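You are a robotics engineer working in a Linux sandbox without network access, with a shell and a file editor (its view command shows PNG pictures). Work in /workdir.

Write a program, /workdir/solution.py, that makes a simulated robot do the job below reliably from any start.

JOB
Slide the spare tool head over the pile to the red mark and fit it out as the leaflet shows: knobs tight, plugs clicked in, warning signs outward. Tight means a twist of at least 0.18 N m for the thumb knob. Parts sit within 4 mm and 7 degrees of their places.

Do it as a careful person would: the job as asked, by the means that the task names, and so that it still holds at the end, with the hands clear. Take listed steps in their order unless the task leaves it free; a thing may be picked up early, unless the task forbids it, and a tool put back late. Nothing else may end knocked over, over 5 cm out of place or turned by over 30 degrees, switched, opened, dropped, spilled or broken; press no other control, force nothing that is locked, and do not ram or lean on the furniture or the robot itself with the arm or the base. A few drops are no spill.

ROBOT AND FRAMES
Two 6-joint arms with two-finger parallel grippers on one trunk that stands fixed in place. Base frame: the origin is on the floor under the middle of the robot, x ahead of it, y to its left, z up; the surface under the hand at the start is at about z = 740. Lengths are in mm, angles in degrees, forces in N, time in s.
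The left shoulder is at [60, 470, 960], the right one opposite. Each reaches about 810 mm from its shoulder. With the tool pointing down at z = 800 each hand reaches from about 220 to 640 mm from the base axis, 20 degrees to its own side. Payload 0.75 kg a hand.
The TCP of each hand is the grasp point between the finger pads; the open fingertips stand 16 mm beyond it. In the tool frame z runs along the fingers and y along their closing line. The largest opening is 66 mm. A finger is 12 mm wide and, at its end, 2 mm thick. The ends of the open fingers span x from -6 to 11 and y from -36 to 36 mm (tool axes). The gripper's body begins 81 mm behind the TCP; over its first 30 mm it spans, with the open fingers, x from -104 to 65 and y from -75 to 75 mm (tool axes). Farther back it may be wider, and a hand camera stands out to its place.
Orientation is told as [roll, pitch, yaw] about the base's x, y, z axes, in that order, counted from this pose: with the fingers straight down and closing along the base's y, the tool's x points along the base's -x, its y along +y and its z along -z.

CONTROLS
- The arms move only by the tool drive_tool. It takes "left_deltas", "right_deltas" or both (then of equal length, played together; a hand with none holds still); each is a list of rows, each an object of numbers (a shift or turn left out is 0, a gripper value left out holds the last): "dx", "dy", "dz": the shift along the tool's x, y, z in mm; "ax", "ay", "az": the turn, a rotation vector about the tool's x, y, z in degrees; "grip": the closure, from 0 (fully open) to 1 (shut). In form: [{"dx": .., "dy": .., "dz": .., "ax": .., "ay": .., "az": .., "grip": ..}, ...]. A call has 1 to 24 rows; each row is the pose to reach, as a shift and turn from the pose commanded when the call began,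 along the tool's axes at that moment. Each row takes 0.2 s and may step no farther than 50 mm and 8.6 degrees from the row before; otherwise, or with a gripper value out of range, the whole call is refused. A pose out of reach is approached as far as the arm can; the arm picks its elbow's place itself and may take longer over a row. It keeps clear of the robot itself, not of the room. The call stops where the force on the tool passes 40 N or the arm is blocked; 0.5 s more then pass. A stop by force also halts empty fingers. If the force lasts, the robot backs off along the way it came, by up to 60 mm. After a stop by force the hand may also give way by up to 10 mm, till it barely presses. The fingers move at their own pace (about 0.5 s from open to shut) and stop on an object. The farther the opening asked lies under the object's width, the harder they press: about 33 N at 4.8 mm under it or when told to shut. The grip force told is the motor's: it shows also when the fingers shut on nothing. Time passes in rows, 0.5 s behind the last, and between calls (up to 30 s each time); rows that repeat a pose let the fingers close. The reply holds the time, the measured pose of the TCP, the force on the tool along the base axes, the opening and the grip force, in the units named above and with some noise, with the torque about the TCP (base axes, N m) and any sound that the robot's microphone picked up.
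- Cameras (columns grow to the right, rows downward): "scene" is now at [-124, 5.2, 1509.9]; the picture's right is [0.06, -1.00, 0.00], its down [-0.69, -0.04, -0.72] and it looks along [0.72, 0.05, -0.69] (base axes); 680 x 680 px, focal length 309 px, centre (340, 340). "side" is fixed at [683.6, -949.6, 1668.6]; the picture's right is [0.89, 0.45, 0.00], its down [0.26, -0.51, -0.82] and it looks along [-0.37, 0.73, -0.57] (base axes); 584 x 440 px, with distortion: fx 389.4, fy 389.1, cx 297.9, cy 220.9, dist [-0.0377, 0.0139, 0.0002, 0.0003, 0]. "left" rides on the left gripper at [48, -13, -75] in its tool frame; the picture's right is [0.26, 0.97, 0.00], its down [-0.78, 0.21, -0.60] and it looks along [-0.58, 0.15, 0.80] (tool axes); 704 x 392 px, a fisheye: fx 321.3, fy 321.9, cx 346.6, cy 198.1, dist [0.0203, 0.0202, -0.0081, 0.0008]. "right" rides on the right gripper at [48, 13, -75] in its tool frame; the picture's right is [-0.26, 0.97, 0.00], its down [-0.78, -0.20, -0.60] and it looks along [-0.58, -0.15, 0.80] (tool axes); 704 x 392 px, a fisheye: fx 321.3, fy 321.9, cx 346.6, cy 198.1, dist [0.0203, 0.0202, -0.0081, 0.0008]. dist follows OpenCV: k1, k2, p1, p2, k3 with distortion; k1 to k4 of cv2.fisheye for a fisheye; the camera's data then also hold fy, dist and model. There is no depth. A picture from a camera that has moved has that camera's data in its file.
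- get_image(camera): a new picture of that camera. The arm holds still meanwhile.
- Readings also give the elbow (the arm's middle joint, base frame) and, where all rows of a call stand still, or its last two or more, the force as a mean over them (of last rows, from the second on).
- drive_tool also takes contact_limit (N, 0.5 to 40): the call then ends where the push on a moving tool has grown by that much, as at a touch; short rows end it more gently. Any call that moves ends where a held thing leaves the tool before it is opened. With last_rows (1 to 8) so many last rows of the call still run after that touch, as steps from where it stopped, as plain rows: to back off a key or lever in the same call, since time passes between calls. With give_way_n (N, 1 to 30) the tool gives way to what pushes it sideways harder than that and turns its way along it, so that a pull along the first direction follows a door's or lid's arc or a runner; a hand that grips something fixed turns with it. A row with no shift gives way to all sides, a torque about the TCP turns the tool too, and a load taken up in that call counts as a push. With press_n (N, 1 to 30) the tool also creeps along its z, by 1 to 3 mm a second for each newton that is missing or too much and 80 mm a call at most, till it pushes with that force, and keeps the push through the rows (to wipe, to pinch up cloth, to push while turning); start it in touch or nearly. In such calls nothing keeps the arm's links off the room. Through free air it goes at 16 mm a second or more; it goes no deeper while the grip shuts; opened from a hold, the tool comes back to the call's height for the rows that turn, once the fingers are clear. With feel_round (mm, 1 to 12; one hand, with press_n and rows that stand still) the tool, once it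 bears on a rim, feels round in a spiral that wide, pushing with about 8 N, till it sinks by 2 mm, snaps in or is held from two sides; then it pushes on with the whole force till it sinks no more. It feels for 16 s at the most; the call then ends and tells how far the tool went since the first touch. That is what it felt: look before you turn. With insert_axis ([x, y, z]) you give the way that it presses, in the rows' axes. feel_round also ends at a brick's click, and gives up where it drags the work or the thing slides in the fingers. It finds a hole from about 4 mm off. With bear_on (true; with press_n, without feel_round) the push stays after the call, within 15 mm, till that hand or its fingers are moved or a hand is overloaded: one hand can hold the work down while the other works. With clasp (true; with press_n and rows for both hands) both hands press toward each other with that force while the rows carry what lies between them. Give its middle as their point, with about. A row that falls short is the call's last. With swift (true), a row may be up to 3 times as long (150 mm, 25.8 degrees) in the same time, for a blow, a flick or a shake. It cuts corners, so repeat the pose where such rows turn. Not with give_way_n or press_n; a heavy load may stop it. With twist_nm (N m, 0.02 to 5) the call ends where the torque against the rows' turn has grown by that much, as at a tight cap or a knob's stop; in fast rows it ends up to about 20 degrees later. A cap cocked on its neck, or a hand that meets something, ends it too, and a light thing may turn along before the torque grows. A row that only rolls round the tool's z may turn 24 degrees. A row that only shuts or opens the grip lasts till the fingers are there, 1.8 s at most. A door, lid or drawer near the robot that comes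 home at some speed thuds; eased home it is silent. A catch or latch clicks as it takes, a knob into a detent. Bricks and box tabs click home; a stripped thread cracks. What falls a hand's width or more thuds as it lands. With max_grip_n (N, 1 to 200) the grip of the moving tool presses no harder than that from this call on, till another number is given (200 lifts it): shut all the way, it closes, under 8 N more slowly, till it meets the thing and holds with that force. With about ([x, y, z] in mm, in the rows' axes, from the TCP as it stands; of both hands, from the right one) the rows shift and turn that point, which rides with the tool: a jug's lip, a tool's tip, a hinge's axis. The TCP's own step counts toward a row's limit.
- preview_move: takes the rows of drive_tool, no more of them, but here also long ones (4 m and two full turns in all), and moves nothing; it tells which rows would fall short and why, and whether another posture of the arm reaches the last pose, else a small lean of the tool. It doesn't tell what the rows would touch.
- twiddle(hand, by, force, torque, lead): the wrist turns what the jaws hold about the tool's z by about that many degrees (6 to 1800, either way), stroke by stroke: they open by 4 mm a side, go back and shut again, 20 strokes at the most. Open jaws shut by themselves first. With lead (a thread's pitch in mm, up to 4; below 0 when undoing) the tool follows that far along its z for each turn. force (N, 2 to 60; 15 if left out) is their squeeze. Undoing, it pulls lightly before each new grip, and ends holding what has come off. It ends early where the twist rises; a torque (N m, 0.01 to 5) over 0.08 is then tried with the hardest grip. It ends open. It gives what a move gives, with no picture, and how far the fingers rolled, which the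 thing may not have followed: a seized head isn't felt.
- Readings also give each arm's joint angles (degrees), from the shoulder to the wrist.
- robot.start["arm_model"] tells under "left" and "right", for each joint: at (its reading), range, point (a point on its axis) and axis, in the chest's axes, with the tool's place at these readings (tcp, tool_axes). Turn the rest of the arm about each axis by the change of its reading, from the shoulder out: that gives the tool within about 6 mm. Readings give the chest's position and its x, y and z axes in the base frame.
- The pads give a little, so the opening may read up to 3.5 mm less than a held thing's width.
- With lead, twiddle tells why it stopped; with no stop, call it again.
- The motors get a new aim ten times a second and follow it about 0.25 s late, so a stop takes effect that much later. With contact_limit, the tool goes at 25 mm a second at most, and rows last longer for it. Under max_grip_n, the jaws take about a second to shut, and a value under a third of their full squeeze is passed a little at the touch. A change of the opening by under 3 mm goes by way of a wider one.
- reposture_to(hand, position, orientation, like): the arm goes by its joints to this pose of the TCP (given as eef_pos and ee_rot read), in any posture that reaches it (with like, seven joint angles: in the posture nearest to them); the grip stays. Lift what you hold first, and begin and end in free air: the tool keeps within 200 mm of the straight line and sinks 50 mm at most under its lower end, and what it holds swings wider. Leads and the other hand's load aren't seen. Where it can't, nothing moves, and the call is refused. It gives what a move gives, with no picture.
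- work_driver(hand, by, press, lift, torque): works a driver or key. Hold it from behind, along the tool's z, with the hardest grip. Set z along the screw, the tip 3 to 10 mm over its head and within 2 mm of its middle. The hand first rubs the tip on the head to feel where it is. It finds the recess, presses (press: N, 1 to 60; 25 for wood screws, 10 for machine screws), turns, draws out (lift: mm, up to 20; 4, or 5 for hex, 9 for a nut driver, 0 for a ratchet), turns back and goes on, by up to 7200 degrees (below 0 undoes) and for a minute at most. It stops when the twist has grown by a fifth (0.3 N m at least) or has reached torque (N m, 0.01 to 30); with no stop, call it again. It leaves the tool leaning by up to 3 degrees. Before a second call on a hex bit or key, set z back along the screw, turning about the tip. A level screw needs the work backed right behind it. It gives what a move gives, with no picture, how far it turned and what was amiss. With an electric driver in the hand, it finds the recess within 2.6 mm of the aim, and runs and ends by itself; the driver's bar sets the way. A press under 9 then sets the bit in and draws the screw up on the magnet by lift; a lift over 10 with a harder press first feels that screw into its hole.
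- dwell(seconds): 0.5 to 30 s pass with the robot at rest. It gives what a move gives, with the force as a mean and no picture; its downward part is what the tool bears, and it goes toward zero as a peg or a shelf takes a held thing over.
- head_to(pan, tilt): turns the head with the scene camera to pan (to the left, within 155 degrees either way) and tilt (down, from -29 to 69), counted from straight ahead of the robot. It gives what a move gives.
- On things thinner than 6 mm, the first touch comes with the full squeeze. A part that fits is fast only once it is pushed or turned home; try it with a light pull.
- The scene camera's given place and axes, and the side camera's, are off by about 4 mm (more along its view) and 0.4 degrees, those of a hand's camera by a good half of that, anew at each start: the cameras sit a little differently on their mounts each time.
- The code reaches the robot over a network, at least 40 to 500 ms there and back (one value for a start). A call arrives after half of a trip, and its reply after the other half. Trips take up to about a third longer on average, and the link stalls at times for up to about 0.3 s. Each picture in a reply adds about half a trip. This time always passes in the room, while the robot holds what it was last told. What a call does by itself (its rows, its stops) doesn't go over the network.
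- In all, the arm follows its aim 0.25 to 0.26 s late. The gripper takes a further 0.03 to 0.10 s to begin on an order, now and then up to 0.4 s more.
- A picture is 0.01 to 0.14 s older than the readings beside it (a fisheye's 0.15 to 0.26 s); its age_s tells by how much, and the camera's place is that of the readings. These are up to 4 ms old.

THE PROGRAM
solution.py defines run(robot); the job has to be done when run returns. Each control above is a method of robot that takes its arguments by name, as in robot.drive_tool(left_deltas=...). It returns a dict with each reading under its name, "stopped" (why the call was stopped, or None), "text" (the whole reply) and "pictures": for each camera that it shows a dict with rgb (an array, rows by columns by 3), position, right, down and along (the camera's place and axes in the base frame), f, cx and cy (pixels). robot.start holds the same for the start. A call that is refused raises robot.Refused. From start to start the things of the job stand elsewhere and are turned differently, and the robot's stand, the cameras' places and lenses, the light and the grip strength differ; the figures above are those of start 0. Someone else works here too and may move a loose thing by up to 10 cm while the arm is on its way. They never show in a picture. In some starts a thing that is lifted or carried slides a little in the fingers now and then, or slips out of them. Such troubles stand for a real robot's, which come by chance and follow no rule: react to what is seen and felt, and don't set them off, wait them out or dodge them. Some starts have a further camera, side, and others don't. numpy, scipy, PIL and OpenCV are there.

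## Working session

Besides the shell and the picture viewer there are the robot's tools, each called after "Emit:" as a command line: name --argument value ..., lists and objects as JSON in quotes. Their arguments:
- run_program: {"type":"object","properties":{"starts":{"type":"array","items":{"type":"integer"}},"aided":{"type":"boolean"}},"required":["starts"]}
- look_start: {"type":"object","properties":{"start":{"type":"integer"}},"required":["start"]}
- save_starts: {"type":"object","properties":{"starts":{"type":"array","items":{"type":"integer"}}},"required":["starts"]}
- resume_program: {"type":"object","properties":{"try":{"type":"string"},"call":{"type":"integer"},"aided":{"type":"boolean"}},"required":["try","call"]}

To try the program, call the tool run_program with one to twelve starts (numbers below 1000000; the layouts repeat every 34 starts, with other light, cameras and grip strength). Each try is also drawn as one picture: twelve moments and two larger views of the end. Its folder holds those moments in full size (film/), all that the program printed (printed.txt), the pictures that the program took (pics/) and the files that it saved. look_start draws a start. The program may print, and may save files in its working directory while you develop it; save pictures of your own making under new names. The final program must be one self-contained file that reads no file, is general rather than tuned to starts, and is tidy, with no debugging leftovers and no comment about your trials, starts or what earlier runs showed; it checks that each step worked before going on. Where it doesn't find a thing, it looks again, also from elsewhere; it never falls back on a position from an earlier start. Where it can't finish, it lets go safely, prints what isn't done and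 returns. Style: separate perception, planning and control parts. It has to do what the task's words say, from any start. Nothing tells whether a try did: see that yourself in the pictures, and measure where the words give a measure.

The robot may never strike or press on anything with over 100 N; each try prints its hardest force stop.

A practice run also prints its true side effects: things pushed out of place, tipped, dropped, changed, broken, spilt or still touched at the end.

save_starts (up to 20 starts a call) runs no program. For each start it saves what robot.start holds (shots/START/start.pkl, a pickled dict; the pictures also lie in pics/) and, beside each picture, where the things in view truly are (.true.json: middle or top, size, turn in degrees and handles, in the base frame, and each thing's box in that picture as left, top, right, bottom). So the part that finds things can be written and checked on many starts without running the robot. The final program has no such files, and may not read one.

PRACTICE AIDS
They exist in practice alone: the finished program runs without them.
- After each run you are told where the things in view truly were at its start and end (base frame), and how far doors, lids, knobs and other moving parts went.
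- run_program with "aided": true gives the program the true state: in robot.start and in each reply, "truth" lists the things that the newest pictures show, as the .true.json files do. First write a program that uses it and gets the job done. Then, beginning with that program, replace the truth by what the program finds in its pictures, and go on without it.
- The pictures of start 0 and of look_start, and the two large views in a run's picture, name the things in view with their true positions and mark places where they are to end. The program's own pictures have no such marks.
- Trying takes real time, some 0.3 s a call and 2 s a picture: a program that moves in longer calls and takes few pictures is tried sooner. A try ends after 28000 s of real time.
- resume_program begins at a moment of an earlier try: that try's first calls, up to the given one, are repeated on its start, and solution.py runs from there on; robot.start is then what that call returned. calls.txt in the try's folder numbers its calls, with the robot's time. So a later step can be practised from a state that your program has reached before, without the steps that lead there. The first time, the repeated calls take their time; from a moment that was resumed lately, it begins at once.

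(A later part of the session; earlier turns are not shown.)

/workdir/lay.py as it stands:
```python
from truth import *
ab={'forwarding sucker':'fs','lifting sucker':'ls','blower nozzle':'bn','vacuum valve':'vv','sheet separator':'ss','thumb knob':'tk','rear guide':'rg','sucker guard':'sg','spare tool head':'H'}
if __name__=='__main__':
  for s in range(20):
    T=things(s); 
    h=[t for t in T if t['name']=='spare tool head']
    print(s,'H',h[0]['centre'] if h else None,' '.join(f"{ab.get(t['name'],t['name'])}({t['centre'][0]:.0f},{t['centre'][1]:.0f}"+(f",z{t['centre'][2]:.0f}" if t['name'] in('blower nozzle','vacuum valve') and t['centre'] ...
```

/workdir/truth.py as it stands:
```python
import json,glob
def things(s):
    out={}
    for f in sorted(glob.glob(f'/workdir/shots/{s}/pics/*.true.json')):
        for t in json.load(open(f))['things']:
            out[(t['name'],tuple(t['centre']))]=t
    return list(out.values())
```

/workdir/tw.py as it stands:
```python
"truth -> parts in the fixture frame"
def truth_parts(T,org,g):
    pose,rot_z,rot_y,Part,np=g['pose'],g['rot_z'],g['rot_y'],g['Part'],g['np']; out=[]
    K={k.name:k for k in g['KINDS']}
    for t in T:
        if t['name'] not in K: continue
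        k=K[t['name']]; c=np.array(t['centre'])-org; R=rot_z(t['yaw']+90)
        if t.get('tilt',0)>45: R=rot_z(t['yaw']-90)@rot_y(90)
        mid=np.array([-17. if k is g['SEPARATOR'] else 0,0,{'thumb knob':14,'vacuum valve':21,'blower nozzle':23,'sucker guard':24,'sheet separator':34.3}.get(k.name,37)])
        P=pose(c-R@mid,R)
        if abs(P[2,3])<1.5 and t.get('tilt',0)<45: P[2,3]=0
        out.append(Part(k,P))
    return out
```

```bash
cd /workdir && cat src/60_arm.py src/15_linkage.py src/44_parts_seen.py src/46_search.py
```

```text
# =============================================================================
# Control: one arm
# =============================================================================

class Arm:
    """Moves one arm in the fixture's frame, allowing for the sag and play of its joints.

    A joint rests while its aim lies within its play of a certain lead over it, and is
    dragged along beyond that. Within the play it creeps slowly toward the middle.
    """

    SAG = vec(0, 2.65, 0.8, 0, 1.5, 0)                  # degrees per metre of lever
    PLAY, PLAY_BY_LEVER = vec(0.15, 0.1, 0.52, 0.12, 0.28, 0.2), vec(0, 1.8, 0, 0, 0, 0)
    CREEP = vec(0.07, 0.02, 0.11, 0.04, 0.11, 0.07)     # share of the way to the middle, per second
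    STIFFNESS = vec(100, 280, 500, 20, 55, 20)          # N m per radian

    def __init__(self, robot, side):
        self.robot, self.side = robot, side
        self.outward = outward(side)
        self.linkage = Linkage(vec(*robot.start["chest position"]) + robot.start["arm_model"][side]["point"][1])
        self._note(robot.start)
        camera = View(robot.start["pictures"][side]).read_pose
        mount = pose((47.6, -12.8 * self.outward, -75), self.read_tool[:3, :3].T @ camera[:3, :3])
        self.camera_offset = camera[:3, 3] - apply(self.read_tool, mount[:3, 3])
        self.calibration = Calibration(self.linkage, mount)
        self.command = self.read_tool       # the pose that the robot was last told, in its base frame
        self.bias = np.zeros(6)             # what the last moves added to the joints' leads
        self.drift = np.eye(4)              # what the last picture added to the calibration
        self.adrift = True                  # whether the command is known only roughly, as after a stop
        self.closure = 0.0
        self.clicked = False                # whether a click was heard since this was last reset

    # -- readings ----------------------------------------------------------------

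    def _note(self, reading):
        self.reading = reading
        self.joints, self.read_at = self.linkage.joints(self.read_tool), time.process_time()

    def read(self, name):
        return self.reading[f"{self.side}_{name}"]

    @property
    def read_tool(self):
        axes = Rotation.from_euler("xyz", self.read("ee_rot"), degrees=True).as_matrix() @ DOWNWARD
        return pose(self.read("eef_pos"), axes)

    @property
    def tool(self):
        return self.drift @ self.calibration.tool(self.joints)

    @property
    def width(self):
        return self.read("width")

    @property
    def twist(self):
        """The torque that the hand gives about its own axis, in N m."""
        return -float(self.read("moment") @ self.read_tool[:3, 2])

    def picture(self):
        """A view from the hand's camera, posed by the calibration."""
        view = View(self.robot.get_image(camera=self.side)["pictures"][self.side], self.width)
        flange = shifted(view.read_pose, -self.camera_offset) @ inverse(self.calibration.read_mount)
        self.joints, self.read_at = self.linkage.joints(flange), time.process_time()
        view.pose = self.drift @ self.calibration.camera(self.joints)
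        view.mount = self.calibration.seen_mount
        return view

    # -- the joints' sag and play ------------------------------------------------

    def _slack(self, joints, force=0 * UP):
        """How far each joint's aim leads it at rest under a force, and its play about that."""
        levers = self.linkage.jacobian(joints)[:3] * np.degrees(0.001)
        give = np.degrees(force @ levers / self.STIFFNESS)
        return self.SAG * levers[2] + give, self.PLAY - self.PLAY_BY_LEVER * levers[2]

    def _aim(self, joints, sense=0.0, force=0 * UP):
        """The command under which the joints, moving in this sense, come to rest here."""
        lead, play = self._slack(joints, force)
        return self.linkage.tool(joints + lead + play * sense)

    def _learn_bias(self, before, commands):
        """A joint that the last row dragged along shows where the edge of its play is."""
        lead, play = self._slack(self.joints)
        middles = self.linkage.joints(np.array(commands)) - lead - self.bias
        for middle in middles:
            before = before.clip(middle - play, middle + play)
        miss, strain = before - self.joints, middles[-1] - self.joints
        if np.abs(miss).max() < 1.0:
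            gain = 0.2 * miss * (np.abs(middles[-1] - before) > 0.99 * play)
            self.bias = (self.bias + gain.clip(strain - play, strain + play)).clip(-0.5, 0.5)

    def _joints_for(self, tools):
        return self.calibration.joints(inverse(self.drift) @ np.array(tools))

    # -- commands ----------------------------------------------------------------

    def drive(self, aims, **options):
        """Run through the commands, a row or more for each. False if the robot stopped short."""
        poses, last, before = [], self.command, self.joints
        longest = 3 if options.get("swift") else 1
        for aim in aims:
            step = twist_between(last, aim)
            count = 1 + int(max(norm(step[:3]) / 49, norm(step[3:]) / 8.5) / longest)
            poses += [blend(last, aim, (i + 1) / count) for i in range(count)]
            last = aim
        while poses:
            count = 8 if longest > 1 and norm(twist_between(self.command, poses[:8][-1])[3:]) > 100 else 24
            steps = [inverse(self.command) @ p for p in poses[:count]]
            rows = [dict(zip(("dx", "dy", "dz", "ax", "ay", "az", "grip"),
                             map(float, np.r_[step[:3, 3], turn_vector(step), self.closure])))
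                    for step in steps]
            self._note(self.robot.drive_tool(**{f"{self.side}_deltas": rows}, **options))
            self.clicked |= any(line.startswith("heard") and ("snap" in line or "click" in line)
                                for line in self.reading["text"].splitlines())
            if self.reading["stopped"] or "out of reach" in self.reading["text"]:
                self.command, self.adrift = self.read_tool, True
                return False
            self.command, poses = poses[:count][-1], poses[count:]
        self._learn_bias(before, aims)
        return True

    def anchor(self, tool):
        """Go to a pose by the joints; from then on the command is known."""
        self.command, self.adrift = self._aim(self._joints_for(tool)), False
        angles = Rotation.from_matrix(self.command[:3, :3] @ DOWNWARD).as_euler("xyz", degrees=True)
        try:
            self._note(self.robot.reposture_to(hand=self.side, position=self.command[:3, 3].tolist(),
                                               orientation=angles.tolist(), like=self.read("joint angles")))
        except self.robot.Refused:
            self.command, self.adrift = self.read_tool, True

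    def travel(self, tools, force=0 * UP, swift=False, pace=45.0):
        """Pass through the poses, joint by joint, bearing down with a force."""
        aims, last = [], self.joints
        for joints in self._joints_for(tools):
            change = joints - last
            sweep = self.linkage.jacobian(last + change / 2) @ change
            count = 1 + int(max(norm(sweep[:3]) / pace, norm(sweep[3:]) / (22 if swift else 8.3)))
            sense = (change / 0.1).clip(-1, 1)
            aims += [self._aim(last + change * (i + 1) / count, sense, force) for i in range(count)]
            last = joints
        return self.drive(aims + aims[-1:], swift=swift)

    def line(self, goal, pace=12.0):
        """Go to a pose in a straight line."""
        start = self.tool
        count = 1 + int(norm(goal[:3, 3] - start[:3, 3]) / pace)
        return self.travel([blend(start, goal, (i + 1) / count) for i in range(count)])

    def glide(self, shift, point=PINCH, pace=8.0):
        """Shift a point of the tool in a straight line, and leave the commanded turn as it is.

        This is the arm's steadiest motion. The rows are found by trying them on the
        model of the joints.
        """
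        command, joints, start = self.command, self.joints, apply(self.tool, point)
        lead, play = self._slack(joints)
        strain = self.linkage.joints(command) - lead - self.bias - joints
        joints = joints + strain.clip(-play, play) * self.CREEP * min(4.0, time.process_time() - self.read_at + 0.4)
        swing, heeded = self.linkage.jacobian(joints)[:3, 0], np.eye(3)
        if abs(shift @ unit(swing)) < 0.35:     # the waist is left in the middle of its play
            command, heeded = shifted(command, -strain[0] * swing), heeded - np.outer(unit(swing), unit(swing))
        aims, count = [], 1 + int(norm(shift) / pace)
        for i in range(count):
            for _ in range(60):
                middle = self.linkage.joints(command) - lead - self.bias
                rest = (joints + (middle - joints) * self.CREEP / count).clip(middle - play, middle + play)
                reached = apply(self.drift @ self.calibration.tool(rest), point)
                miss = heeded @ (start + shift * (i + 1) / count - reached)
                if norm(miss) < 0.08 or self.linkage.stretch(command) > self.linkage.FULL_STRETCH:
                    break
                command = shifted(command, 0.45 * miss @ self.calibration.stand[:3, :3])
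            aims.append(command)
            joints = rest
        if not self.drive(aims):
            raise Trouble(f"the {self.side} hand was stopped")

    def settle(self, goal, point, slack, tries=3):
        """Glide till a point of the tool is within slack (along x, y and z) of the goal."""
        for _ in range(tries):
            miss = goal - apply(self.tool, point)
            if norm(miss / slack) <= 1:
                return
            self.glide(miss, point)

    def press(self, force, rows=3):
        """Bear on what the tool touches with about this force; 0 takes all strain off the joints."""
        sense = np.sign(force @ self.linkage.jacobian(self.joints)[:3])
        aim = self._aim(self.joints, sense, force)
        return self.drive([blend(self.command, aim, min(1.0, (i + 1) / 2)) for i in range(rows)])

    def set_opening(self, width, squeeze=None):
        """Open or shut the fingers where the hand stands."""
        closure, self.closure = self.closure, float(np.clip(1 - width / OPENING, 0, 1))
        if squeeze:
            self.drive([self.command] * 2, max_grip_n=squeeze)
        elif closure != self.closure:
            self.drive([self.command] * 2)


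DOWNWARD = np.diag([-1.0, 1.0, -1.0])       # the tool's axes at roll, pitch and yaw 0


def leaning(azimuth, lean):
    """Tool axes with the fingers pointing down and, by lean, toward an azimuth."""
    return rot_z(azimuth) @ rot_y(-lean) @ DOWNWARD


class Linkage:
    """One arm's joints: waist, shoulder, elbow, forearm roll, wrist pitch, wrist roll."""

    UPPER, FORE, HAND = vec(59.55, 0, 300), 300.0, 199.8
    AXES = np.eye(3)[[2, 1, 1, 2, 1, 2]]
    FULL_STRETCH = 605.4    # from the shoulder to the wrist
    STRETCH = 602.0         # the most that is planned for

    def __init__(self, shoulder):
        self.shoulder = np.array(shoulder, float)

    def frames(self, joints):
        """The frame of each joint, and last that of the tool."""
        links = [0 * UP, self.UPPER, 0 * UP, self.FORE * UP, 0 * UP, self.HAND * UP]
        chain = [pose(self.shoulder)]
        for axis, angle, link in zip(self.AXES, joints, links):
            chain.append(chain[-1] @ pose(rotation=turn(axis * angle)) @ pose(link))
        return chain

    def tool(self, joints):
        return self.frames(joints)[-1]

    def jacobian(self, joints):
        """Twist of the tool per degree of each joint."""
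        *frames, tool = self.frames(joints)
        axes = np.array([f[:3, :3] @ axis for f, axis in zip(frames, self.AXES)])
        levers = tool[:3, 3] - np.array([f[:3, 3] for f in frames])
        return np.c_[np.radians(np.cross(axes, levers)), axes].T

    def wrist(self, tools):
        """The wrist's place as seen from the shoulder; takes stacks of poses too."""
        return tools[..., :3, 3] - self.HAND * tools[..., :3, 2] - self.shoulder

    def stretch(self, tools):
        return np.linalg.norm(self.wrist(tools), axis=-1)

    def joints(self, tools):
        """Joint angles, elbow up, for a pose or a stack of poses."""
        x, y, z = np.moveaxis(self.wrist(tools), -1, 0)
        a, b, c = norm(self.UPPER), self.FORE, self.stretch(tools)
        crank = np.arctan2(self.UPPER[0], self.UPPER[2])
        waist = np.arctan2(y, x)
        rise = np.arccos(np.clip((a * a + c * c - b * b) / (2 * a * c), -1, 1))
        shoulder = np.arctan2(np.hypot(x, y), z) - rise - crank
        elbow = np.arccos(np.clip((c * c - a * a - b * b) / (2 * a * b), -1, 1)) + crank
        forearm = Rotation.from_euler("ZY", np.stack([waist, shoulder + elbow], -1)).as_matrix()
        m = np.swapaxes(forearm, -1, -2) @ tools[..., :3, :3]
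        return np.degrees(np.stack([
            waist, shoulder, elbow, np.arctan2(m[..., 1, 2], m[..., 0, 2]),
            np.arccos(m[..., 2, 2].clip(-1, 1)), np.arctan2(m[..., 2, 1], -m[..., 2, 0])], -1))

    def strain(self, tools, most=1.0):
        """How awkward the poses are: 0 when easy, inf out of reach or near a joint's end."""
        _, shoulder, elbow, *wrist = np.moveaxis(self.joints(tools), -1, 0)
        roll, pitch, spin = np.abs(wrist)
        stretch = (self.stretch(tools) - 545) / (self.STRETCH - 545)
        loads = np.array([stretch, stretch, stretch, (shoulder - 55) / 13, (elbow - 135) / 17, (roll - 50) / 55,
                          (32 - pitch) / 18, (pitch - 105) / 17, (spin - 110) / 58])
        return np.where(loads.max(0) <= most, (loads.clip(0) ** 2).sum(0) + (roll + spin) / 200, np.inf)

    def pulled_in(self, tool, spare):
        """The pose, drawn level toward the shoulder as far as the reach demands."""
        wrist = self.wrist(tool)
        room = np.sqrt((self.STRETCH - spare) ** 2 - wrist[2] ** 2)
        level = wrist * (1, 1, 0)
        return shifted(tool, -unit(level) * max(0.0, norm(level) - room))


# =============================================================================
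# Perception: the pose of a part that is roughly known
# =============================================================================

def fit_thing(view, thing, screens, freedom, pivot, trials=()):
    """Fit a body's pose to the view, starting also from the likeliest of some trial twists.

    Returns the pose and its fit.
    """
    body, where = thing
    starts = [where]
    points, tangents = visible_edges(view, [thing], screens)
    if len(trials) and len(points) >= 8:
        motions = np.array([nudged(np.eye(4), twist, pivot) for twist in trials])
        turns = np.swapaxes(motions[:, :3, :3], 1, 2)
        pixels, normals = edge_normals(view, points @ turns + motions[:, None, :3, 3], tangents @ turns)
        scores = edge_agreement(view, pixels, normals, 1.2).mean(1)
        while len(starts) < 4:
            best = scores.argmax()
            starts.append(motions[best] @ where)
            scores[np.linalg.norm(pixels - pixels[best], axis=2).mean(1) < 4] = -1
    found = []
    for start in starts:
        for reaches in ((4, 3, 2), (2, 1.5, 1.5)):
            fit = fit_edges(view, *visible_edges(view, [(body, start)], screens), pivot, freedom, reaches)
            start = fit.motion @ start
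        found.append((start, fit))
    merits = [fit.support * min(1.0, fit.count / 60) + 0.06 * (k == 0) for k, (_, fit) in enumerate(found)]
    return found[int(np.argmax(merits))]


def twist_grid(*axes):
    """All sums of steps along some twists, each given as (twist of one step, steps either way)."""
    ranges = [[k * np.asarray(twist, float) for k in range(-count, count + 1)] for twist, count in axes]
    return np.array([sum(steps) for steps in itertools.product(*ranges)])


def fit_standing(view, part, screens, doubt):
    """The pose of a part that rests on something, within doubt mm of where it is believed.

    A part that stands is taken to stand square, unless it is seen to lean or to hang on an edge.
    """
    x, y, z, roll, pitch, yaw = np.eye(6)
    shifts, screens = [(x * doubt / 3, 5), (y * doubt / 3, 5)], screens + view.fingers()

    def fitted(rise, tilt, axes):
        freedom = np.diag([doubt, doubt, rise, tilt, tilt, 3.0 if part.shows_yaw else 0.01])
        trials = twist_grid(*shifts, *axes, *[(4 * yaw, 1)] * part.shows_yaw)
        return fit_thing(view, part.thing, screens, freedom, part.middle, trials)

    if not part.upright:
        return fitted(1.0, 2.0, [])
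    where, fit = fitted(0.4, 0.5, [])
    if fit.support < 0.5 and part.kind.clicks:
        perched = fitted(2.0, 4.0, [(2.5 * z, 1), (5 * roll, 1), (5 * pitch, 1)])
        if perched[1].support > fit.support + 0.12:
            return perched
    return nudged(part.pose, twist_between(part.pose, where) * (1, 1, 0, 0, 0, 1), part.pose[:3, 3]), fit


def fit_held(view, kind, hold, screens):
    """The pose in the tool's frame of a part between the fingers, which may have slid or swung."""
    tool = view.tool
    axes = np.kron(np.eye(2), tool[:3, :3])
    freedom = axes @ np.diag([2, 0.5, 2, 2, 5, 2])
    for slide, swing in ((3, 3), (7, 9)):
        trials = twist_grid((1.2 * axes[:, 0], slide), (1.5 * axes[:, 2], slide), (3 * axes[:, 4], swing))
        where, fit = fit_thing(view, (kind.body, tool @ hold), screens + view.fingers(), freedom,
                               apply(tool, PINCH), trials)
        if fit.support > 0.5:
            break
    return inverse(tool) @ where, fit


def fit_seated(view, part, screens):
    """The pose of a part in or over its seat."""
    _, _, z, _, _, yaw = np.eye(6)
    freedom = np.diag([0.6, 0.6, 4, 2, 2, 0.01 if part.kind.round else 3.0])
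    axes = [(1.5 * z, 8)] + [(4 * yaw, 2)] * (not part.kind.round)
    pivot = apply(part.pose, part.kind.tip)
    return fit_thing(view, part.thing, screens + view.fingers(), freedom, pivot, twist_grid(*axes))


# =============================================================================
# Perception: finding the fixture, the leaflet and the parts
# =============================================================================

def red_spots(view):
    """The middles of the largest red patches, as pixels."""
    red, green, blue = np.moveaxis(view.tone, -1, 0)
    mask = (red - np.maximum(green, blue) > 0.5) & (green - blue < 0.25)
    _, _, sizes, middles = cv2.connectedComponentsWithStats(mask.astype(np.uint8))
    areas = sizes[1:, cv2.CC_STAT_AREA]
    return [middles[1 + i] for i in np.argsort(-areas)[:3] if areas[i] > 80]


def find_fixture(view, calibration, joints, yaw):
    """Start a calibration by the head's red handle, with the fixture turned by about yaw."""
    for pixel in red_spots(view):
        calibration.start_from(np.eye(4))
        view.pose = calibration.camera(joints)
        handle = view.on_level(pixel, TABLE_TOP + HANDLE[2])
        calibration.start_from(pose(HANDLE) @ inverse(pose(handle, rot_z(yaw))))
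        view.pose = calibration.camera(joints)
        fit = fit_camera(view, Bench(calibration.base).fixture(), [], calibration.doubt(joints))
        if fit and fit.count > 200:
            calibration.learn(joints, view.pose, fit.covariance)
            return True
    return False


def best(options):
    """Of some (score, pose), the one with the highest score."""
    return max(options, key=lambda option: option[0])


def closeness(points, point, spread):
    """1 for points right over or under a point, falling to 0 farther away."""
    return np.exp(-0.5 * (np.linalg.norm((points - point)[..., :2], axis=-1) / spread) ** 2)


class Survey:
    """Several views of the table, searched together for parts that are not known yet."""

    SPACING, LIKELY, SURE = 4.0, 0.27, 0.45
    TO_TINT = np.float32([[1 / 3, 1 / 3, 1 / 3], [1, -1, 0], [0.5, 0.5, -1]])

    def __init__(self, bench, near=None):
        """near: a point about which the search is to be closest."""
        self.bench, self.things, self.views = bench, bench.things(), []     # things: what may hide a part
        self.ground = bench.ground(self.SPACING)
        self.odds = 1.0 if near is None else 1 + 5 * closeness(self.ground, near, 120)

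    def add(self, view):
        view.depth = depth_image(view, self.things + view.fingers())
        table = self.ground[::5, ::5].reshape(-1, 3)
        pixels, weights = self._see(view, table[(table[:, 2] == 0) & (table[:, 0] < 150)])
        if (weights > 0).sum() > 10:
            view.table_tone = np.median(sample(view.tone, pixels[weights > 0]), 0)
            view.thrift()
            self.views.append(view)

    @staticmethod
    def _see(view, points):
        """The points' pixels, and how well the view shows each: from 0 to 1."""
        pixels, distance = view.project(points), np.linalg.norm(points - view.eye, axis=-1)
        free = view.shows(pixels, 6) & (sample(view.depth, pixels)[..., 0] > distance - 3)
        return pixels, free * ((560 - distance) / 250).clip(0, 1)

    def spots(self, kind, height):
        """Points at a height over the ground at which the views agree on a patch of the kind's colour."""
        points, total, weight = self.ground + height * UP, 0.0, 0.3
        for view in self.views:
            pixels, weights = self._see(view, points)
            tint = (view.tone - view.table_tone) @ self.TO_TINT.T
            likeness = np.exp(-0.5 * (((tint - kind.tint[0]) / kind.tint[1]) ** 2).sum(2)).astype(np.float32)
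            patch = cv2.GaussianBlur(likeness, (0, 0), 2.5) - 0.8 * cv2.blur(likeness, (61, 61))
            total, weight = total + weights * sample(patch, pixels)[..., 0], weight + weights
        score = cv2.GaussianBlur(total / weight, (0, 0), 1.0) * self.odds
        peaks = (score == cv2.dilate(score, np.ones((9, 9)))) & (score > 0.05)
        return points[peaks][np.argsort(-score[peaks])]

    def match(self, thing, reach, step, blur, most=5):
        """Shift a body over the table to where its edges agree best with the views: (score, pose)."""
        body, where = thing
        steps = np.arange(-reach, reach + 0.1, step)
        shifts = np.stack(np.meshgrid(steps, steps), -1).reshape(-1, 2)
        outline = apply(where, body.corners[::max(1, len(body.corners) // 12)])
        total, weight = np.zeros(len(shifts)), 60.0
        for view in sorted(self.views, key=lambda view: -self._see(view, outline)[1].sum())[:most]:
            points, tangents = visible_edges(view, [thing])
            weights = self._see(view, points)[1] if len(points) else np.zeros(0)
            if weights.any():
                points, tangents, weights = (array[weights > 0] for array in (points, tangents, weights))
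                pixels, normals = edge_normals(view, points, tangents)
                flow = np.stack([view.project(points + axis) - pixels for axis in np.eye(3)[:2]])
                total += edge_agreement(view, pixels + np.tensordot(shifts, flow, 1), normals, blur) @ weights
                weight += weights.sum()
        return total.max() / weight, shifted(where, (*shifts[total.argmax()], 0))

    def standing(self, kind, spot):
        """The best pose of a part that stands with its bulk near a spot: (score, pose)."""
        def turned(where, yaw):
            where = nudged(where, vec(0, 0, 0, 0, 0, yaw), apply(where, kind.bulk))
            return kind.body, shifted(where, self.bench.depth(kind, where) * UP)

        where = pose(spot - kind.bulk)
        if kind.round:
            return self.match((kind.body, self.match((kind.body, where), 10, 2, 1.5)[1]), 2, 0.5, 0.8)
        _, where = best(self.match(turned(where, yaw), 14, 2, 2.0, 3) for yaw in range(0, 360, 15))
        _, where = best(self.match(turned(where, yaw), 3, 1, 1.2) for yaw in (-10, -5, 0, 5, 10))
        return best(self.match(turned(where, yaw), 1.5, 0.5, 0.8) for yaw in (-2, 0, 2))

    def lying(self, kind, rest, spot):
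        """The best pose of a part that has fallen, maybe across an edge, with its bulk near a spot: (score, pose)."""
        def resting(where, yaw):
            flat = pose(rotation=rot_z(heading(where[:3, :3] @ rest[0, :3]) + yaw)) @ rest
            flat = shifted(flat, apply(where, kind.bulk) - apply(flat, kind.bulk))
            return kind.body, self.bench.settled(kind, flat, 45)

        where = shifted(rest, spot - apply(rest, kind.bulk))
        _, where = best(self.match(resting(where, yaw), 16, 2, 2.0, 3) for yaw in range(0, 360, 15))
        score, where = best(self.match(resting(where, yaw), 6, 1, 1.2) for yaw in (-10, -5, 0, 5, 10))
        for size in (2, 2, 1) if score > self.LIKELY / 2 else ():
            for twist in np.diag([0, 0, 1, 2, 2, 2])[2:]:
                score, where = best(self.match((kind.body, nudged(where, k * twist, apply(where, kind.bulk))),
                                               1.5 * size, 0.5 * size, 0.4 + 0.4 * size) for k in (0, -size, size))
        return score, where

    def signs(self, where):
        """How much the views speak for, or against, the guard's signs being where this pose has them."""
        evidence = 0.0
        for view in self.views:
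            facing = unit(where[:3, 3] - view.eye) @ where[:3, 0]
            patches = [self._see(view, apply(where, points)) for points in (SIGNS, MARGIN)]
            if facing > 0 and all(weights.any() for _, weights in patches):
                sign, bare = (np.average(sample(view.tone, pixels).mean(1), weights=weights)
                              for pixels, weights in patches)
                evidence += facing * patches[0][1].mean() * (sign - bare - 0.3)
        return evidence

    def leaflet(self):
        """The leaflet's pose, behind the fixture, or None."""
        _, where = best(self.match((LEAFLET, pose((x, y, 0), rot_z(yaw))), 20, 4, 2.5, 4)
                        for x in (140, 180, 220) for y in (-140, -100, -60, -20) for yaw in range(-16, 17, 4))
        for reach, step, blur, yaws in ((8, 2, 2.0, (-3, -1.5, 0, 1.5, 3)), (2, 1, 1.0, (-1, -0.5, 0, 0.5, 1))):
            score, where = best(self.match((LEAFLET, where @ pose(rotation=rot_z(yaw))), reach, step, blur, 8)
                                for yaw in yaws)
        return where if score > 0.15 else None

    def find(self, kind, count, known, lying=False, least=LIKELY, in_shade=False):
        """The poses of up to count parts of a kind that do not coincide with known things.

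        in_shade: the lane behind the frame, where colours tell little, is searched by edges alone.
        """
        def vacant(point, things):
            return all(body.distance(apply(inverse(where), [point]))[0] > 3 for body, where in things)

        def chosen(bar):
            things = []
            for score, where in sorted(options, key=lambda option: -option[0]):
                if score > bar and vacant(apply(where, kind.bulk), things + others):
                    things.append((kind.body, where))
            return [where for _, where in things[:count]]

        others = [thing for thing in known if thing[0] is not RACKS]
        options = [self.match((kind.body, slot), 3, 0.5, 0.8) for slot in kind.slots if not lying]
        for rest in kind.rests[1:] if lying else kind.rests[:1]:
            height = apply(rest, kind.bulk)[2]
            spots = (spot for spot in self.spots(kind, height) if vacant(spot, known))
            spots = list(itertools.islice(spots, 30 if kind.round and not lying else 12 if lying else 6))
            if in_shade and kind.round and not lying:
                spots += [vec(x, y - TRAVEL / 2, height) for x in range(LANE_XS[0] + 20, LANE_XS[1], 20)
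                          for y in range(-LANE_END, LANE_END, 20)]
            for spot in spots:
                if len(chosen(self.SURE)) < count:
                    options.append(self.lying(kind, rest, spot) if lying else self.standing(kind, spot))
        if kind is GUARD:
            return [max(where, where @ pose(rotation=rot_z(180)), key=self.signs) for where in chosen(least)]
        return chosen(least)
```

```bash
cd /workdir && cat e1.py e3.py e4.py h1.py z2.py ed.py build.py; grep -n "^def \|^class \|    def " src/10_geometry.py src/40_camera.py src/42_calibration.py
```

```text
# experiment harness (dev only)
import os,pickle,sys,time,traceback
sys.path.insert(0,'/workdir')
from lay import ab
np.set_printoptions(suppress=True,precision=2,linewidth=170)
N=[0]; _log=open('log.txt','w')
def log(*a): print(*a,file=_log,flush=True)
def f2(x): return '['+' '.join(f'{v:.1f}' for v in np.ravel(x))+']'
def snd(r): return [l[:200] for l in r['text'].split('\n') if l and not l.startswith(('left_','right_','time_s','chest','head pan','stops so far','left joints','right joints'))]
def save(v,tag,**extra):
    os.makedirs('cap',exist_ok=True); N[0]+=1
    pickle.dump(dict(rgb=v.rgb,focal=v.focal,centre=v.centre,warp=v.warp,pose=v.pose,mount=v.mount,width=v.width,head=JOB[0].bench.head[1,3],**extra),open(f'cap/{N[0]:03d}_{tag}.pkl','wb')); return N[0]
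def wrap_(owner,name,after=None,before=None):
    f=getattr(owner,name) if not isinstance(owner,dict) else owner[name]
    def g(*a,**k):
        if before: before(*a,**k)
        r=f(*a,**k)
        if after: after(r,*a,**k)
        return r
    if isinstance(owner,dict): owner[name]=g
    else: setattr(owner,name,g)
G=globals(); JOB=[None]; T0=time.time(); _print=print
def print(*a,**k):
    if 'file' not in k: log('>>>',*a)
    _print(*a,**k)
def now(): return max(h.reading['time_s'] for h in JOB[0].hands.values())
def _held(r,v,kind,hold,screens):
    h,f=r; p=pose(apply(inverse(hold),PINCH)); n=save(v,'held',kind=kind.name,where=v.tool@h)
    log(f'   [{n}] held',f2(twist_between(hold@p,h@p)),round(f.support,2),f.count,'cam',v.fit and round(v.fit.support,2),'w',v.width)
wrap_(G,'fit_held',_held)
def _stand(r,v,part,screens,*x,**k):
    w,f=r; n=save(v,'pre',kind=part.kind.name,where=w); log(f'   [{n}] pre',f2(twist_between(part.pose,w)),round(f.support,2),f.count,'cam',v.fit and (round(v.fit.support,2),v.fit.count))
wrap_(G,'fit_standing',_stand)
def _drive(r,a,*x,**k):
    s=snd(a.reading)
    if s: log('   !',a.side,a.reading['time_s'],s)
wrap_(Arm,'drive',_drive)
wrap_(Hand,'shift_tip',lambda r,a,place,off,*x,**k: log('   tip to',f2(off),f2(a.tip_miss(place)),a.read('wrist_force')))
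wrap_(Hand,'settle_tip',lambda r,a,place,off,*x,**k: log('   settle',f2(off),f2(a.tip_miss(place)-off)))
def _seated(r,v,part,screens):
    w,f=r; n=save(v,'seated',kind=part.kind.name,where=w); log(f'   [{n}] seated',ab[part.kind.name],f2(twist_between(part.pose,w)),'z',round(w[2,3],1),round(f.support,2),f.count,'cam',v.fit and round(v.fit.support,2))
wrap_(G,'fit_seated',_seated)
wrap_(Bench,'move_head',lambda r,b,d:log('   HEAD moved',round(d,1),'to',round(b.head[1,3],1)))
wrap_(Arm,'press',lambda r,a,F,*x:norm(F) and log('   press',F[2],a.read('wrist_force'),f2(a.tool[:3,3])))
wrap_(Arm,'travel',lambda r,a,T,force=0*UP,**k:norm(force) and log('    twist',round(a.twist,2),a.read('wrist_force'),a.width,a.read('finger_force')))
wrap_(Job,'__init__',lambda r,j,robot:JOB.__setitem__(0,j))
wrap_(Job,'locate',lambda r,j:log('located',j.busy.side,now(),f2(j.bench.base[:3,3])))
wrap_(Job,'calibrate',lambda V,j,h:log('cal',h.side,[v.fit and round(v.fit.support,2) for v in V],f2(h.calibration.errors[:6])))
wrap_(Survey,'add',lambda r,s,v:save(v,'sv',fit=v.fit and v.fit.support))
wrap_(Job,'search',lambda r,j,s,w:log('== searched',len(s.views),N[0],now(),' '.join(ab[p.kind.name]+f2(p.pose[:3,3].round()).replace('.0','')+'L'*int(p.pose[2,2]<.9) for p in j.bench.parts if p.seat is None),'missing',[ab[k.name] for k in KINDS if j.bench.missing(k)]))
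def _st(s): return f"{angle_between(s.tool[:3,2],-UP):.0f}/{heading(-s.tool[:2,0]):.0f}"
SEAT=[0,1]
wrap_(Job,'deliver',before=lambda j,part,seat,ts:SEAT.__setitem__(slice(0,2),[seat,len(ts)]))
wrap_(Job,'fetch',before=lambda j,part,g,ts,sw:SEAT.__setitem__(slice(0,2),['F',len(ts)]))
wrap_(Job,'handling',before=lambda j,part,t:log('==',ab[part.kind.name],SEAT[0],t.side,SEAT[1],'g',t.grasp,_st(t.take),_st(t.put),'cost',round(t.cost,1),'t',now()))
wrap_(Arm,'set_opening',lambda r,a,w,sq=None:sq and sq<200 and log('   squeeze',sq,a.width))
def _sweep(hand,plan):
    log('== sweep 0',hand.side,'1 t',now()); tr=hand.travel
    def travel(T,pace=45,**k):
        if pace!=3: return tr(T,pace=pace,**k)
        for i in range(0,len(T),2):
            ok=tr(T[i:i+2],pace=pace,**k); v=hand.picture(); n=save(v,'sweep',kind=GUARD.name,where=hand.part.pose)
            log(f'   [{n}] sweep',f2(twist_between(T[i:i+2][-1],hand.tool)),f2(hand.part.middle),'low',round(apply(hand.part.pose,GUARD.skin)[:,2].min(),1),hand.read('wrist_force'))
        return ok
    hand.travel=travel
    try: _sw(hand,plan)
    finally: del hand.travel
_sw=Hand.sweep; Hand.sweep=_sweep
wrap_(Hand,'tighten',before=lambda a,k,st:log('== tighten',st.side,st.lean,st.sweep,'t',now()))
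wrap_(Hand,'slide',before=lambda a,st:log('== slide',a.side,_st(st),'t',now()))
wrap_(Hand,'square',before=lambda a,p,st:log('== square 0',a.side,'1',_st(st),'t',now()))
TR={}
def _truth(v,a):
    T=a.robot.last.get('truth') or []
    h=[t for t in T if t['name']=='spare tool head']
    for t in T:
        if 'centre' not in t or t['name']=='spare tool head': continue
        c=np.array(t['centre'],float); old=TR.setdefault(t['name'],[])
        if not any(norm(c-o)<4 for o in old):
            near=any(H.part and norm(apply(H.bench.base,c)-H.part.middle)<25 for H in JOB[0].hands.values())
            if not near and now()>150: log('   TRUTH',t['name'],apply(a.bench.base,c).round())
            old.append(c)
wrap_(Arm,'picture',_truth)
class Spy:
    def __init__(s,r): s._r=r; s.last={}
    def __getattr__(s,n): return getattr(s._r,n)
    def get_image(s,**k): s.last=s._r.get_image(**k); return s.last
_run=run
def run(robot):
    try: _run(Spy(robot))
    except Exception: log(traceback.format_exc())
    log('real time',round(time.time()-T0),'robot',now(),'MB',__import__('resource').getrusage(0).ru_maxrss//1024,'cpu',round(time.process_time()))
def _work(j):
    j.locate(); j.survey(); j.slide_head(1.5)
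    hard=[p for p in j.bench.parts if in_lane(p) and Delivery(j.planners,p).plan(0)[1]==np.inf and Delivery(j.planners,p).plan(len(p.kind.seats)-1)[1]==np.inf]
    log('hard',[ab[p.kind.name] for p in hard])
    k=hard[0].kind if hard else SEPARATOR
    if hard:
        k.seats=k.seats; keep=[p for p in j.bench.loose(k) if p is not hard[0]]
        for p,n in zip(keep,[0]): p.seat=1-int(hard[0].middle[1]>0); p.fast=True
    j.fit_all(k)
    j.fit_all(GUARD)
Job.work=_work
import random
def _work(j):
    j.locate(); j.survey(); rnd=random.Random(int(j.bench.base[1,3]))
    for kind,n in ((GUARD,9),):
        for i in range(n):
            if j.busy.part: j.busy.put_away()
            if j.unsure: j.search_again(j.unsure); j.unsure=[]
            if not j.bench.loose(kind): break
            p=j.bench.loose(kind)[-1]; D=Delivery(j.planners,p); spots=list(D.spots(False)); rnd.shuffle(spots)
            side=i%2==0
            for sp in spots[:80]:
                if abs(apply(inverse(j.bench.base),sp[0].tools[0,0][:3,3])[1])>170: continue
                if kind is GUARD and i%3:
                    for st in D.start: st.costs=st.costs+20*(np.abs(GUARD.sites[:,1])<30)
                t=Transfer(D.start[side:side+1],sp[side:side+1])
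                if t.cost<(12 if i==0 or kind is GUARD and i%3 else 4): break
            else: log('no plan'); continue
            try: j.relay(p,t)
            except Trouble as e:
                print('trouble',e); j.unsure=[p]; continue
            h=j.busy; h.picture(); c=[(apply(j.bench.base,np.array(t['centre'],float)),t['tilt']) for t in h.robot.last['truth'] if t['name']==kind.name]
            c=min(c,key=lambda c:norm(c[0]-p.middle),default=None)
            log('>>> STOOD',h.side,t.grasp,c and (c[0].round().tolist(),c[1]))
            if c and c[1]>20: break
Job.work=_work
def peek(h,part,tag):
    v=h.picture(); n=save(v,'peek',kind=part.kind.name,where=part.pose)
    c=[(t['centre'],t['tilt'],t['yaw'],t.get('foot_top_z')) for t in h.robot.last['truth'] if t['name']==part.kind.name]
    c=min(c,key=lambda c:norm(apply(h.bench.base,np.array(c[0],float))-part.middle),default=None)
    log(f'   [{n}] PK {tag:6s}',c and (c[1],c[3][0]),'believed low',round(apply(part.pose,part.kind.skin)[:,2].min(),1),'tilt',f2(np.degrees(part.pose[2,:2])),'tool',f2(h.tool[:3,3]),h.read('wrist_force'),h.width)

HELD=[None]
def _bo(self,stance):
    part=self.part
    peek(self,part,'down'); self.press(0*UP,2); peek(self,part,'eased'); self.part=None
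    self.set_opening(stance.opening); peek(self,part,'open'); self.line(shifted(self.tool, stance.way_out))
Hand.back_off=_bo
wrap_(Arm,'set_opening',lambda r,a,w,sq=None:sq==2 and peek(a,a.part,'slack'),lambda a,w,sq=None:sq==2 and peek(a,a.part,'near'))
from p1 import *
from scipy.optimize import minimize
HARD={0:[('ss',144,-178),('bn',158,105)],1:[('ls',200,188)],2:[('fs',125,159)],4:[('fs',119,69)],7:[('ss',124,-145),('tk',159,-215),('fs',156,144)],11:[('bn',140,99)],12:[('fs',123,39),('vv',150,192)],14:[('bn',129,125)],16:[('ss',13,-234)],17:[('ss',159,-310)],19:[('ss',122,-196)]}
LF=pickle.load(open('/workdir/leaflets.pkl','rb'))
def true_leaflet(s,org): return LF.get(s,pose((195,-100,0),rot_z(-3)))
def scene(s,a,x,y):
    B,P,org=setup(s); B.head=pose((0,-40,0)); B.leaflet=LEAFLET,true_leaflet(s,org)
    p=min((p for p in B.parts if ab[p.kind.name]==a),key=lambda p:norm(p.pose[:2,3]-(x,y)))
    for step in STEPS:
        if p.kind in step: break
        for k in step:
            for q in B.loose(k): n=B.free_seats(k)[0]; q.pose=B.seat(k,n); q.seat=n
    return B,P,org,p
if __name__=='__main__':
  for s,L in HARD.items():
    for a,x,y in L:
        B,P,org,p=scene(s,a,x,y)
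        print(s,a,org[:2],p.pose[:3,3],'yaw',round(heading(p.pose[:3,0])),'D',[round(norm((p.middle-q.calibration.shoulder)[:2])) for q in P],'az',[round(heading(p.middle-q.calibration.shoulder)) for q in P],'leaflet',B.leaflet[1][:2,3],round(heading(B.leaflet[1][:3,0])))
from h1 import *
print(len(FINGER_SKIN),len(PALM_SKINS['left']),len(GUARD.body.points),len(GUARD.grasps))
for s in map(int,sys.argv[1:]):
    a,x,y=HARD[s][0]; B,P,org,p=scene(s,a,x,y); t0=time.time()
    g,ts,sw=plan_sweep(P,p)
    print(s,a,f'{time.time()-t0:.0f}s','ahead',[ab[q.kind.name] for q in ahead_in_lane(B,p,sw.side)],'+'.join(f'{t.side[0]}{t.cost:.0f}(g{t.grasp},{d(t.take)}>{d(t.put)} at {t.place[:2,3].round()} yaw {heading(t.place[:3,0]):.0f})' for t in ts))
    hold=inverse(GUARD.grasps[ts[-1].grasp]); A,T,c=sw.path(hold); n=len(sw.marks); pl=sw.planner
    print('  floors',sw.floor[-8:].round(1),'site',GUARD.sites[ts[-1].grasp])
    for t,h in list(zip(T,A[::-1]))[::2]:
        e=apply(t@hold,[(0,-45*np.sign(inverse(hold)[1,3]),z) for z in (0,47)]); f=t[:3,1]*outward(sw.side)
        print('  ',e.round().ravel(),f'face {heading(f):.0f} tilt {np.degrees(np.arcsin(f[2])):.0f} lean {angle_between(t[:3,2],-UP):.0f} az {heading(t[:3,2]):.0f} tip',apply(t,(2.5,0,15)).round(),'room',np.round(pl.room(t,4,B.things(g,p),apply(hold,GUARD.skin)),1),'str',round(pl.linkage.stretch(pl.calibration.flange(h))))
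def sub(f,a,b,n=1):
    import glob
    f=glob.glob('/workdir/src/'+f+'*')[0] if '.' not in f else f
    s=open(f).read(); assert s.count(a)>=1,(f,a); assert n==0 or s.count(a)==n,(f,a,s.count(a)); open(f,'w').write(s.replace(a,b))
def between(f,a,b,new):
    "replace from the start of a up to (not including) b"
    import glob
    f=glob.glob('/workdir/src/'+f+'*')[0] if '.' not in f else f
    s=open(f).read(); i=s.index(a); j=s.index(b,i+1) if b else len(s); open(f,'w').write(s[:i]+new+s[j:])
import glob,sys
def source(): return ''.join(open(f).read() for f in sorted(glob.glob('/workdir/src/*.py')))
def load(g):
    for f in sorted(glob.glob('/workdir/src/*.py')): exec(compile(open(f).read(),f,'exec'),g)
if __name__=='__main__':
    s=source()
    for f in sys.argv[1:]: s+='\n'+open(f).read()
    open('/workdir/solution.py','w').write(s.rstrip('\n')+'\n'); print(len(s.split('\n')),'lines')
src/10_geometry.py:9:def vec(*values):
src/10_geometry.py:13:def unit(v):
src/10_geometry.py:17:def norm(v):
src/10_geometry.py:21:def wrap(angle, period=360.0):
src/10_geometry.py:25:def turn(rotvec):
src/10_geometry.py:30:def turn_vector(matrix):
src/10_geometry.py:34:def rot_y(angle):
src/10_geometry.py:38:def rot_z(angle):
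src/10_geometry.py:42:def pose(position=(0, 0, 0), rotation=None):
src/10_geometry.py:50:def inverse(matrix):
src/10_geometry.py:54:def apply(matrix, points):
src/10_geometry.py:58:def shifted(matrix, offset):
src/10_geometry.py:62:def nudged(matrix, twist, pivot):
src/10_geometry.py:68:def twist_between(start, end):
src/10_geometry.py:73:def blend(start, end, share):
src/10_geometry.py:77:def heading(v):
src/10_geometry.py:81:def angle_between(a, b):
src/10_geometry.py:85:def aligning(a, b):
src/10_geometry.py:93:class Body:
src/10_geometry.py:96:    def __init__(self, step):
src/10_geometry.py:106:    def _add_edge(self, points, tangents, faces=0.0):
src/10_geometry.py:111:    def _include(self, corners):
src/10_geometry.py:116:    def lines(self, corners, closed=False):
src/10_geometry.py:125:    def rectangle(self, xs, ys, z):
src/10_geometry.py:128:    def circle(self, x, y, z, radius, slopes=np.zeros((2, 2))):
src/10_geometry.py:137:    def hull(self, corners):
src/10_geometry.py:144:    def box(self, xs, ys, zs, edges=True):
src/10_geometry.py:152:    def lathe(self, profile, x=0.0, y=0.0):
src/10_geometry.py:168:    def strip(self, section, half):
src/10_geometry.py:176:    def outline(self, eye):
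src/10_geometry.py:195:    def entries(self, eye, rays, grow=0.0):
src/10_geometry.py:217:    def hides(self, eye, points, grow):
src/10_geometry.py:220:    def skin(self, spacing):
src/10_geometry.py:236:    def distance(self, points):
src/40_camera.py:6:class View:
src/40_camera.py:9:    def __init__(self, picture, width=0.0):
src/40_camera.py:24:    def light(self):
src/40_camera.py:29:    def thrift(self):
src/40_camera.py:34:    def eye(self):
src/40_camera.py:38:    def tool(self):
src/40_camera.py:41:    def fingers(self):
src/40_camera.py:44:    def _bend(self, angle):
src/40_camera.py:48:    def project(self, points):
src/40_camera.py:55:    def rays(self, pixels):
src/40_camera.py:64:    def on_level(self, pixels, z):
src/40_camera.py:68:    def shows(self, pixels, border=4):
src/40_camera.py:72:    def grain(self, blur):
src/40_camera.py:84:def sample(image, pixels):
src/40_camera.py:94:def hidden(eye, points, things, grow):
src/40_camera.py:103:def depth_image(view, things, coarseness=3):
src/40_camera.py:116:def visible_edges(view, things, screens=(), grow=1.0):
src/40_camera.py:131:def edge_normals(view, points, tangents):
src/40_camera.py:137:def edge_agreement(view, pixels, normals, blur=0):
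src/40_camera.py:144:def nearest_edges(view, pixels, normals, reach):
src/40_camera.py:164:def edge_centres(view, pixels, normals):
src/40_camera.py:174:class Fit:
src/40_camera.py:177:    def __init__(self, motion, support, count, covariance):
src/40_camera.py:183:def fit_edges(view, points, tangents, pivot, freedom, reaches=(6, 4, 3, 2, 1.5, 1.5)):
src/40_camera.py:215:def best_swing(view, points, tangents, spans, step, blur):
src/42_calibration.py:7:class Calibration:
src/42_calibration.py:17:    def __init__(self, linkage, mount):
src/42_calibration.py:23:    def start_from(self, base):
src/42_calibration.py:29:    def _adopt(self, errors):
src/42_calibration.py:35:    def shoulder(self):
src/42_calibration.py:38:    def camera(self, joints):
src/42_calibration.py:41:    def tool(self, joints):
src/42_calibration.py:44:    def flange(self, tools):
src/42_calibration.py:48:    def unflange(self, flange):
src/42_calibration.py:51:    def joints(self, tools):
src/42_calibration.py:54:    def jacobian(self, joints, point):
src/42_calibration.py:61:    def _slope(self, joints):
src/42_calibration.py:68:    def doubt(self, joints):
src/42_calibration.py:73:    def learn(self, joints, camera, covariance):
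src/42_calibration.py:90:def fit_camera(view, things, screens, doubt):
src/42_calibration.py:97:    def edges():
src/42_calibration.py:117:def head_shift(view, head, screens):
src/42_calibration.py:130:def fit_mount(view):
```

```bash
cd /workdir && ls runs | tail -30; ls runs/040_start*/ | head -20; f=$(ls runs/040_start*/solution.py 2>/dev/null | head -1); [ -n "$f" ] && grep -n -A22 "def stand" $f | tail -26 && grep -n -A14 "def back_off" $f; cat p1.py | head -40; df -h /workdir | tail -1
```

```text
033_start0
033_start16
033_start17
033_start19
033_start3
033_start9
034_start19
035_start19
036_start19
037_start0
037_start11
037_start12
037_start19
037_start4
037_start7
038_start11
038_start19
038_start4
038_start7
039_start4
039_start7
040_start11
040_start12
040_start4
040_start7
041_start12
042_start11
042_start12
042_start4
042_start7
runs/040_start11/:
calls.txt
cap
film
film.png
log.txt
pics
printed.txt
solution.py

runs/040_start12/:
calls.txt
cap
film
film.png
log.txt
pics
printed.txt
solution.py

1311-        _, where = best(self.match(resting(where, yaw), 16, 2, 2.0, 3) for yaw in range(0, 360, 15))
1312-        score, where = best(self.match(resting(where, yaw), 6, 1, 1.2) for yaw in (-10, -5, 0, 5, 10))
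--
2283:    def stand(self, spot, stance):
2284-        """Stand or lay the part on the table, as straight as its hold allows."""
2285-        part = self.part
2286-        if not self.bring(lambda: spot, stance.tool, 12):
2287-            self.go(shifted(stance.tool, 20 * UP))
2288-            self.watch_hold()
2289-        for height in (4.5, 1.7):
2290-            lowest = apply(part.pose, part.kind.skin)[:, 2].min()
2291-            self.settle(apply(self.tool, PINCH) + (height - lowest) * UP, PINCH, vec(3, 3, 0.8))
2292-        self.back_off(stance, fence=True)
2293-        if spot[2, 2] > 0.9:
2294-            part.pose = pose(part.pose[:3, 3] * (1, 1, 0), aligning(part.pose[:3, 2], UP) @ part.pose[:3, :3])
2295-        else:
2296-            part.pose = self.bench.settled(part.kind, part.pose, 0)
2297-
2298-    def put_away(self):
2299-        """Raise the held part clear of the head, and put it on the table."""
2300-        self.line(shifted(self.tool, np.clip(PLATE_TOP + 25 - self.part.pose[2, 3], 15, 90) * UP))
2301-        self.watch_hold()
2302-        rest = plan_rest(self.planner, self.part, self.grasp)
2303-        if rest is None:
2304-            raise Trouble(f"there is no room to put the {self.part.kind.name} down")
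2305-        self.stand(*rest)
2166:    def back_off(self, stance, fence=False):
2167-        """Let go without strain, and draw the open hand away.
2168-
2169-        fence: the fingers first open just a little, so that a part cannot topple as it comes to rest.
2170-        """
2171-        self.press(0 * UP, 2)
2172-        self.part = None
2173-        if fence:
2174-            self.set_opening(min(self.width + 5.5, stance.opening))
2175-        self.set_opening(stance.opening)
2176-        self.line(shifted(self.tool, stance.way_out))
2177-
2178-    # -- the head ------------------------------------------------------------------
2179-
2180-    def slide(self, stance):
from dev import *
from truth import things
from tw import truth_parts
from lay import ab
def setup(s):
    T=things(s); h=[t for t in T if t['name']=='spare tool head'][0]; org=np.array([h['centre'][0]+1,h['centre'][1]-1,740.])
    B=Bench(pose(-org)); B.parts=truth_parts(T,org,globals()); P=[]
    for side,y in(('left',470),('right',-470)):
        C=Calibration(Linkage((60,y,960)),pose((48,0,-75))); C.start_from(B.base); P.append(Planner(side,C,B))
    return B,P,org
def d(st): return f"{angle_between(st.tool[:3,2],-UP):.0f}/{heading(-st.tool[:2,0]):.0f}"
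if __name__=='__main__':
  for s in map(int,sys.argv[1:]):
    B,P,org=setup(s); B.head=pose((0,-40,0)); t0=time.time(); out=[]
    for k in KINDS:
        while B.loose(k) and B.free_seats(k):
            r=plan_step(P,k)
            if not r: p=B.loose(k)[0]; n=B.free_seats(k)[0]; out.append(f"{ab[k.name]}{n}:FAIL{p.pose[:2,3].round()}")
            else:
                p,n,ts=r; out.append(f"{ab[k.name]}{n}:"+'+'.join(f"{t.side[0]}{t.cost:.0f}({d(t.take)}>{d(t.put)})" if t.cost>4 else t.side[0] for t in ts))
            p.pose=B.seat(k,n); p.seat=n
    print(s,org[:2],f'{time.time()-t0:.0f}s',' '.join(out),flush=True)
/dev/vda        252G  9.2G   72G  12% /
```

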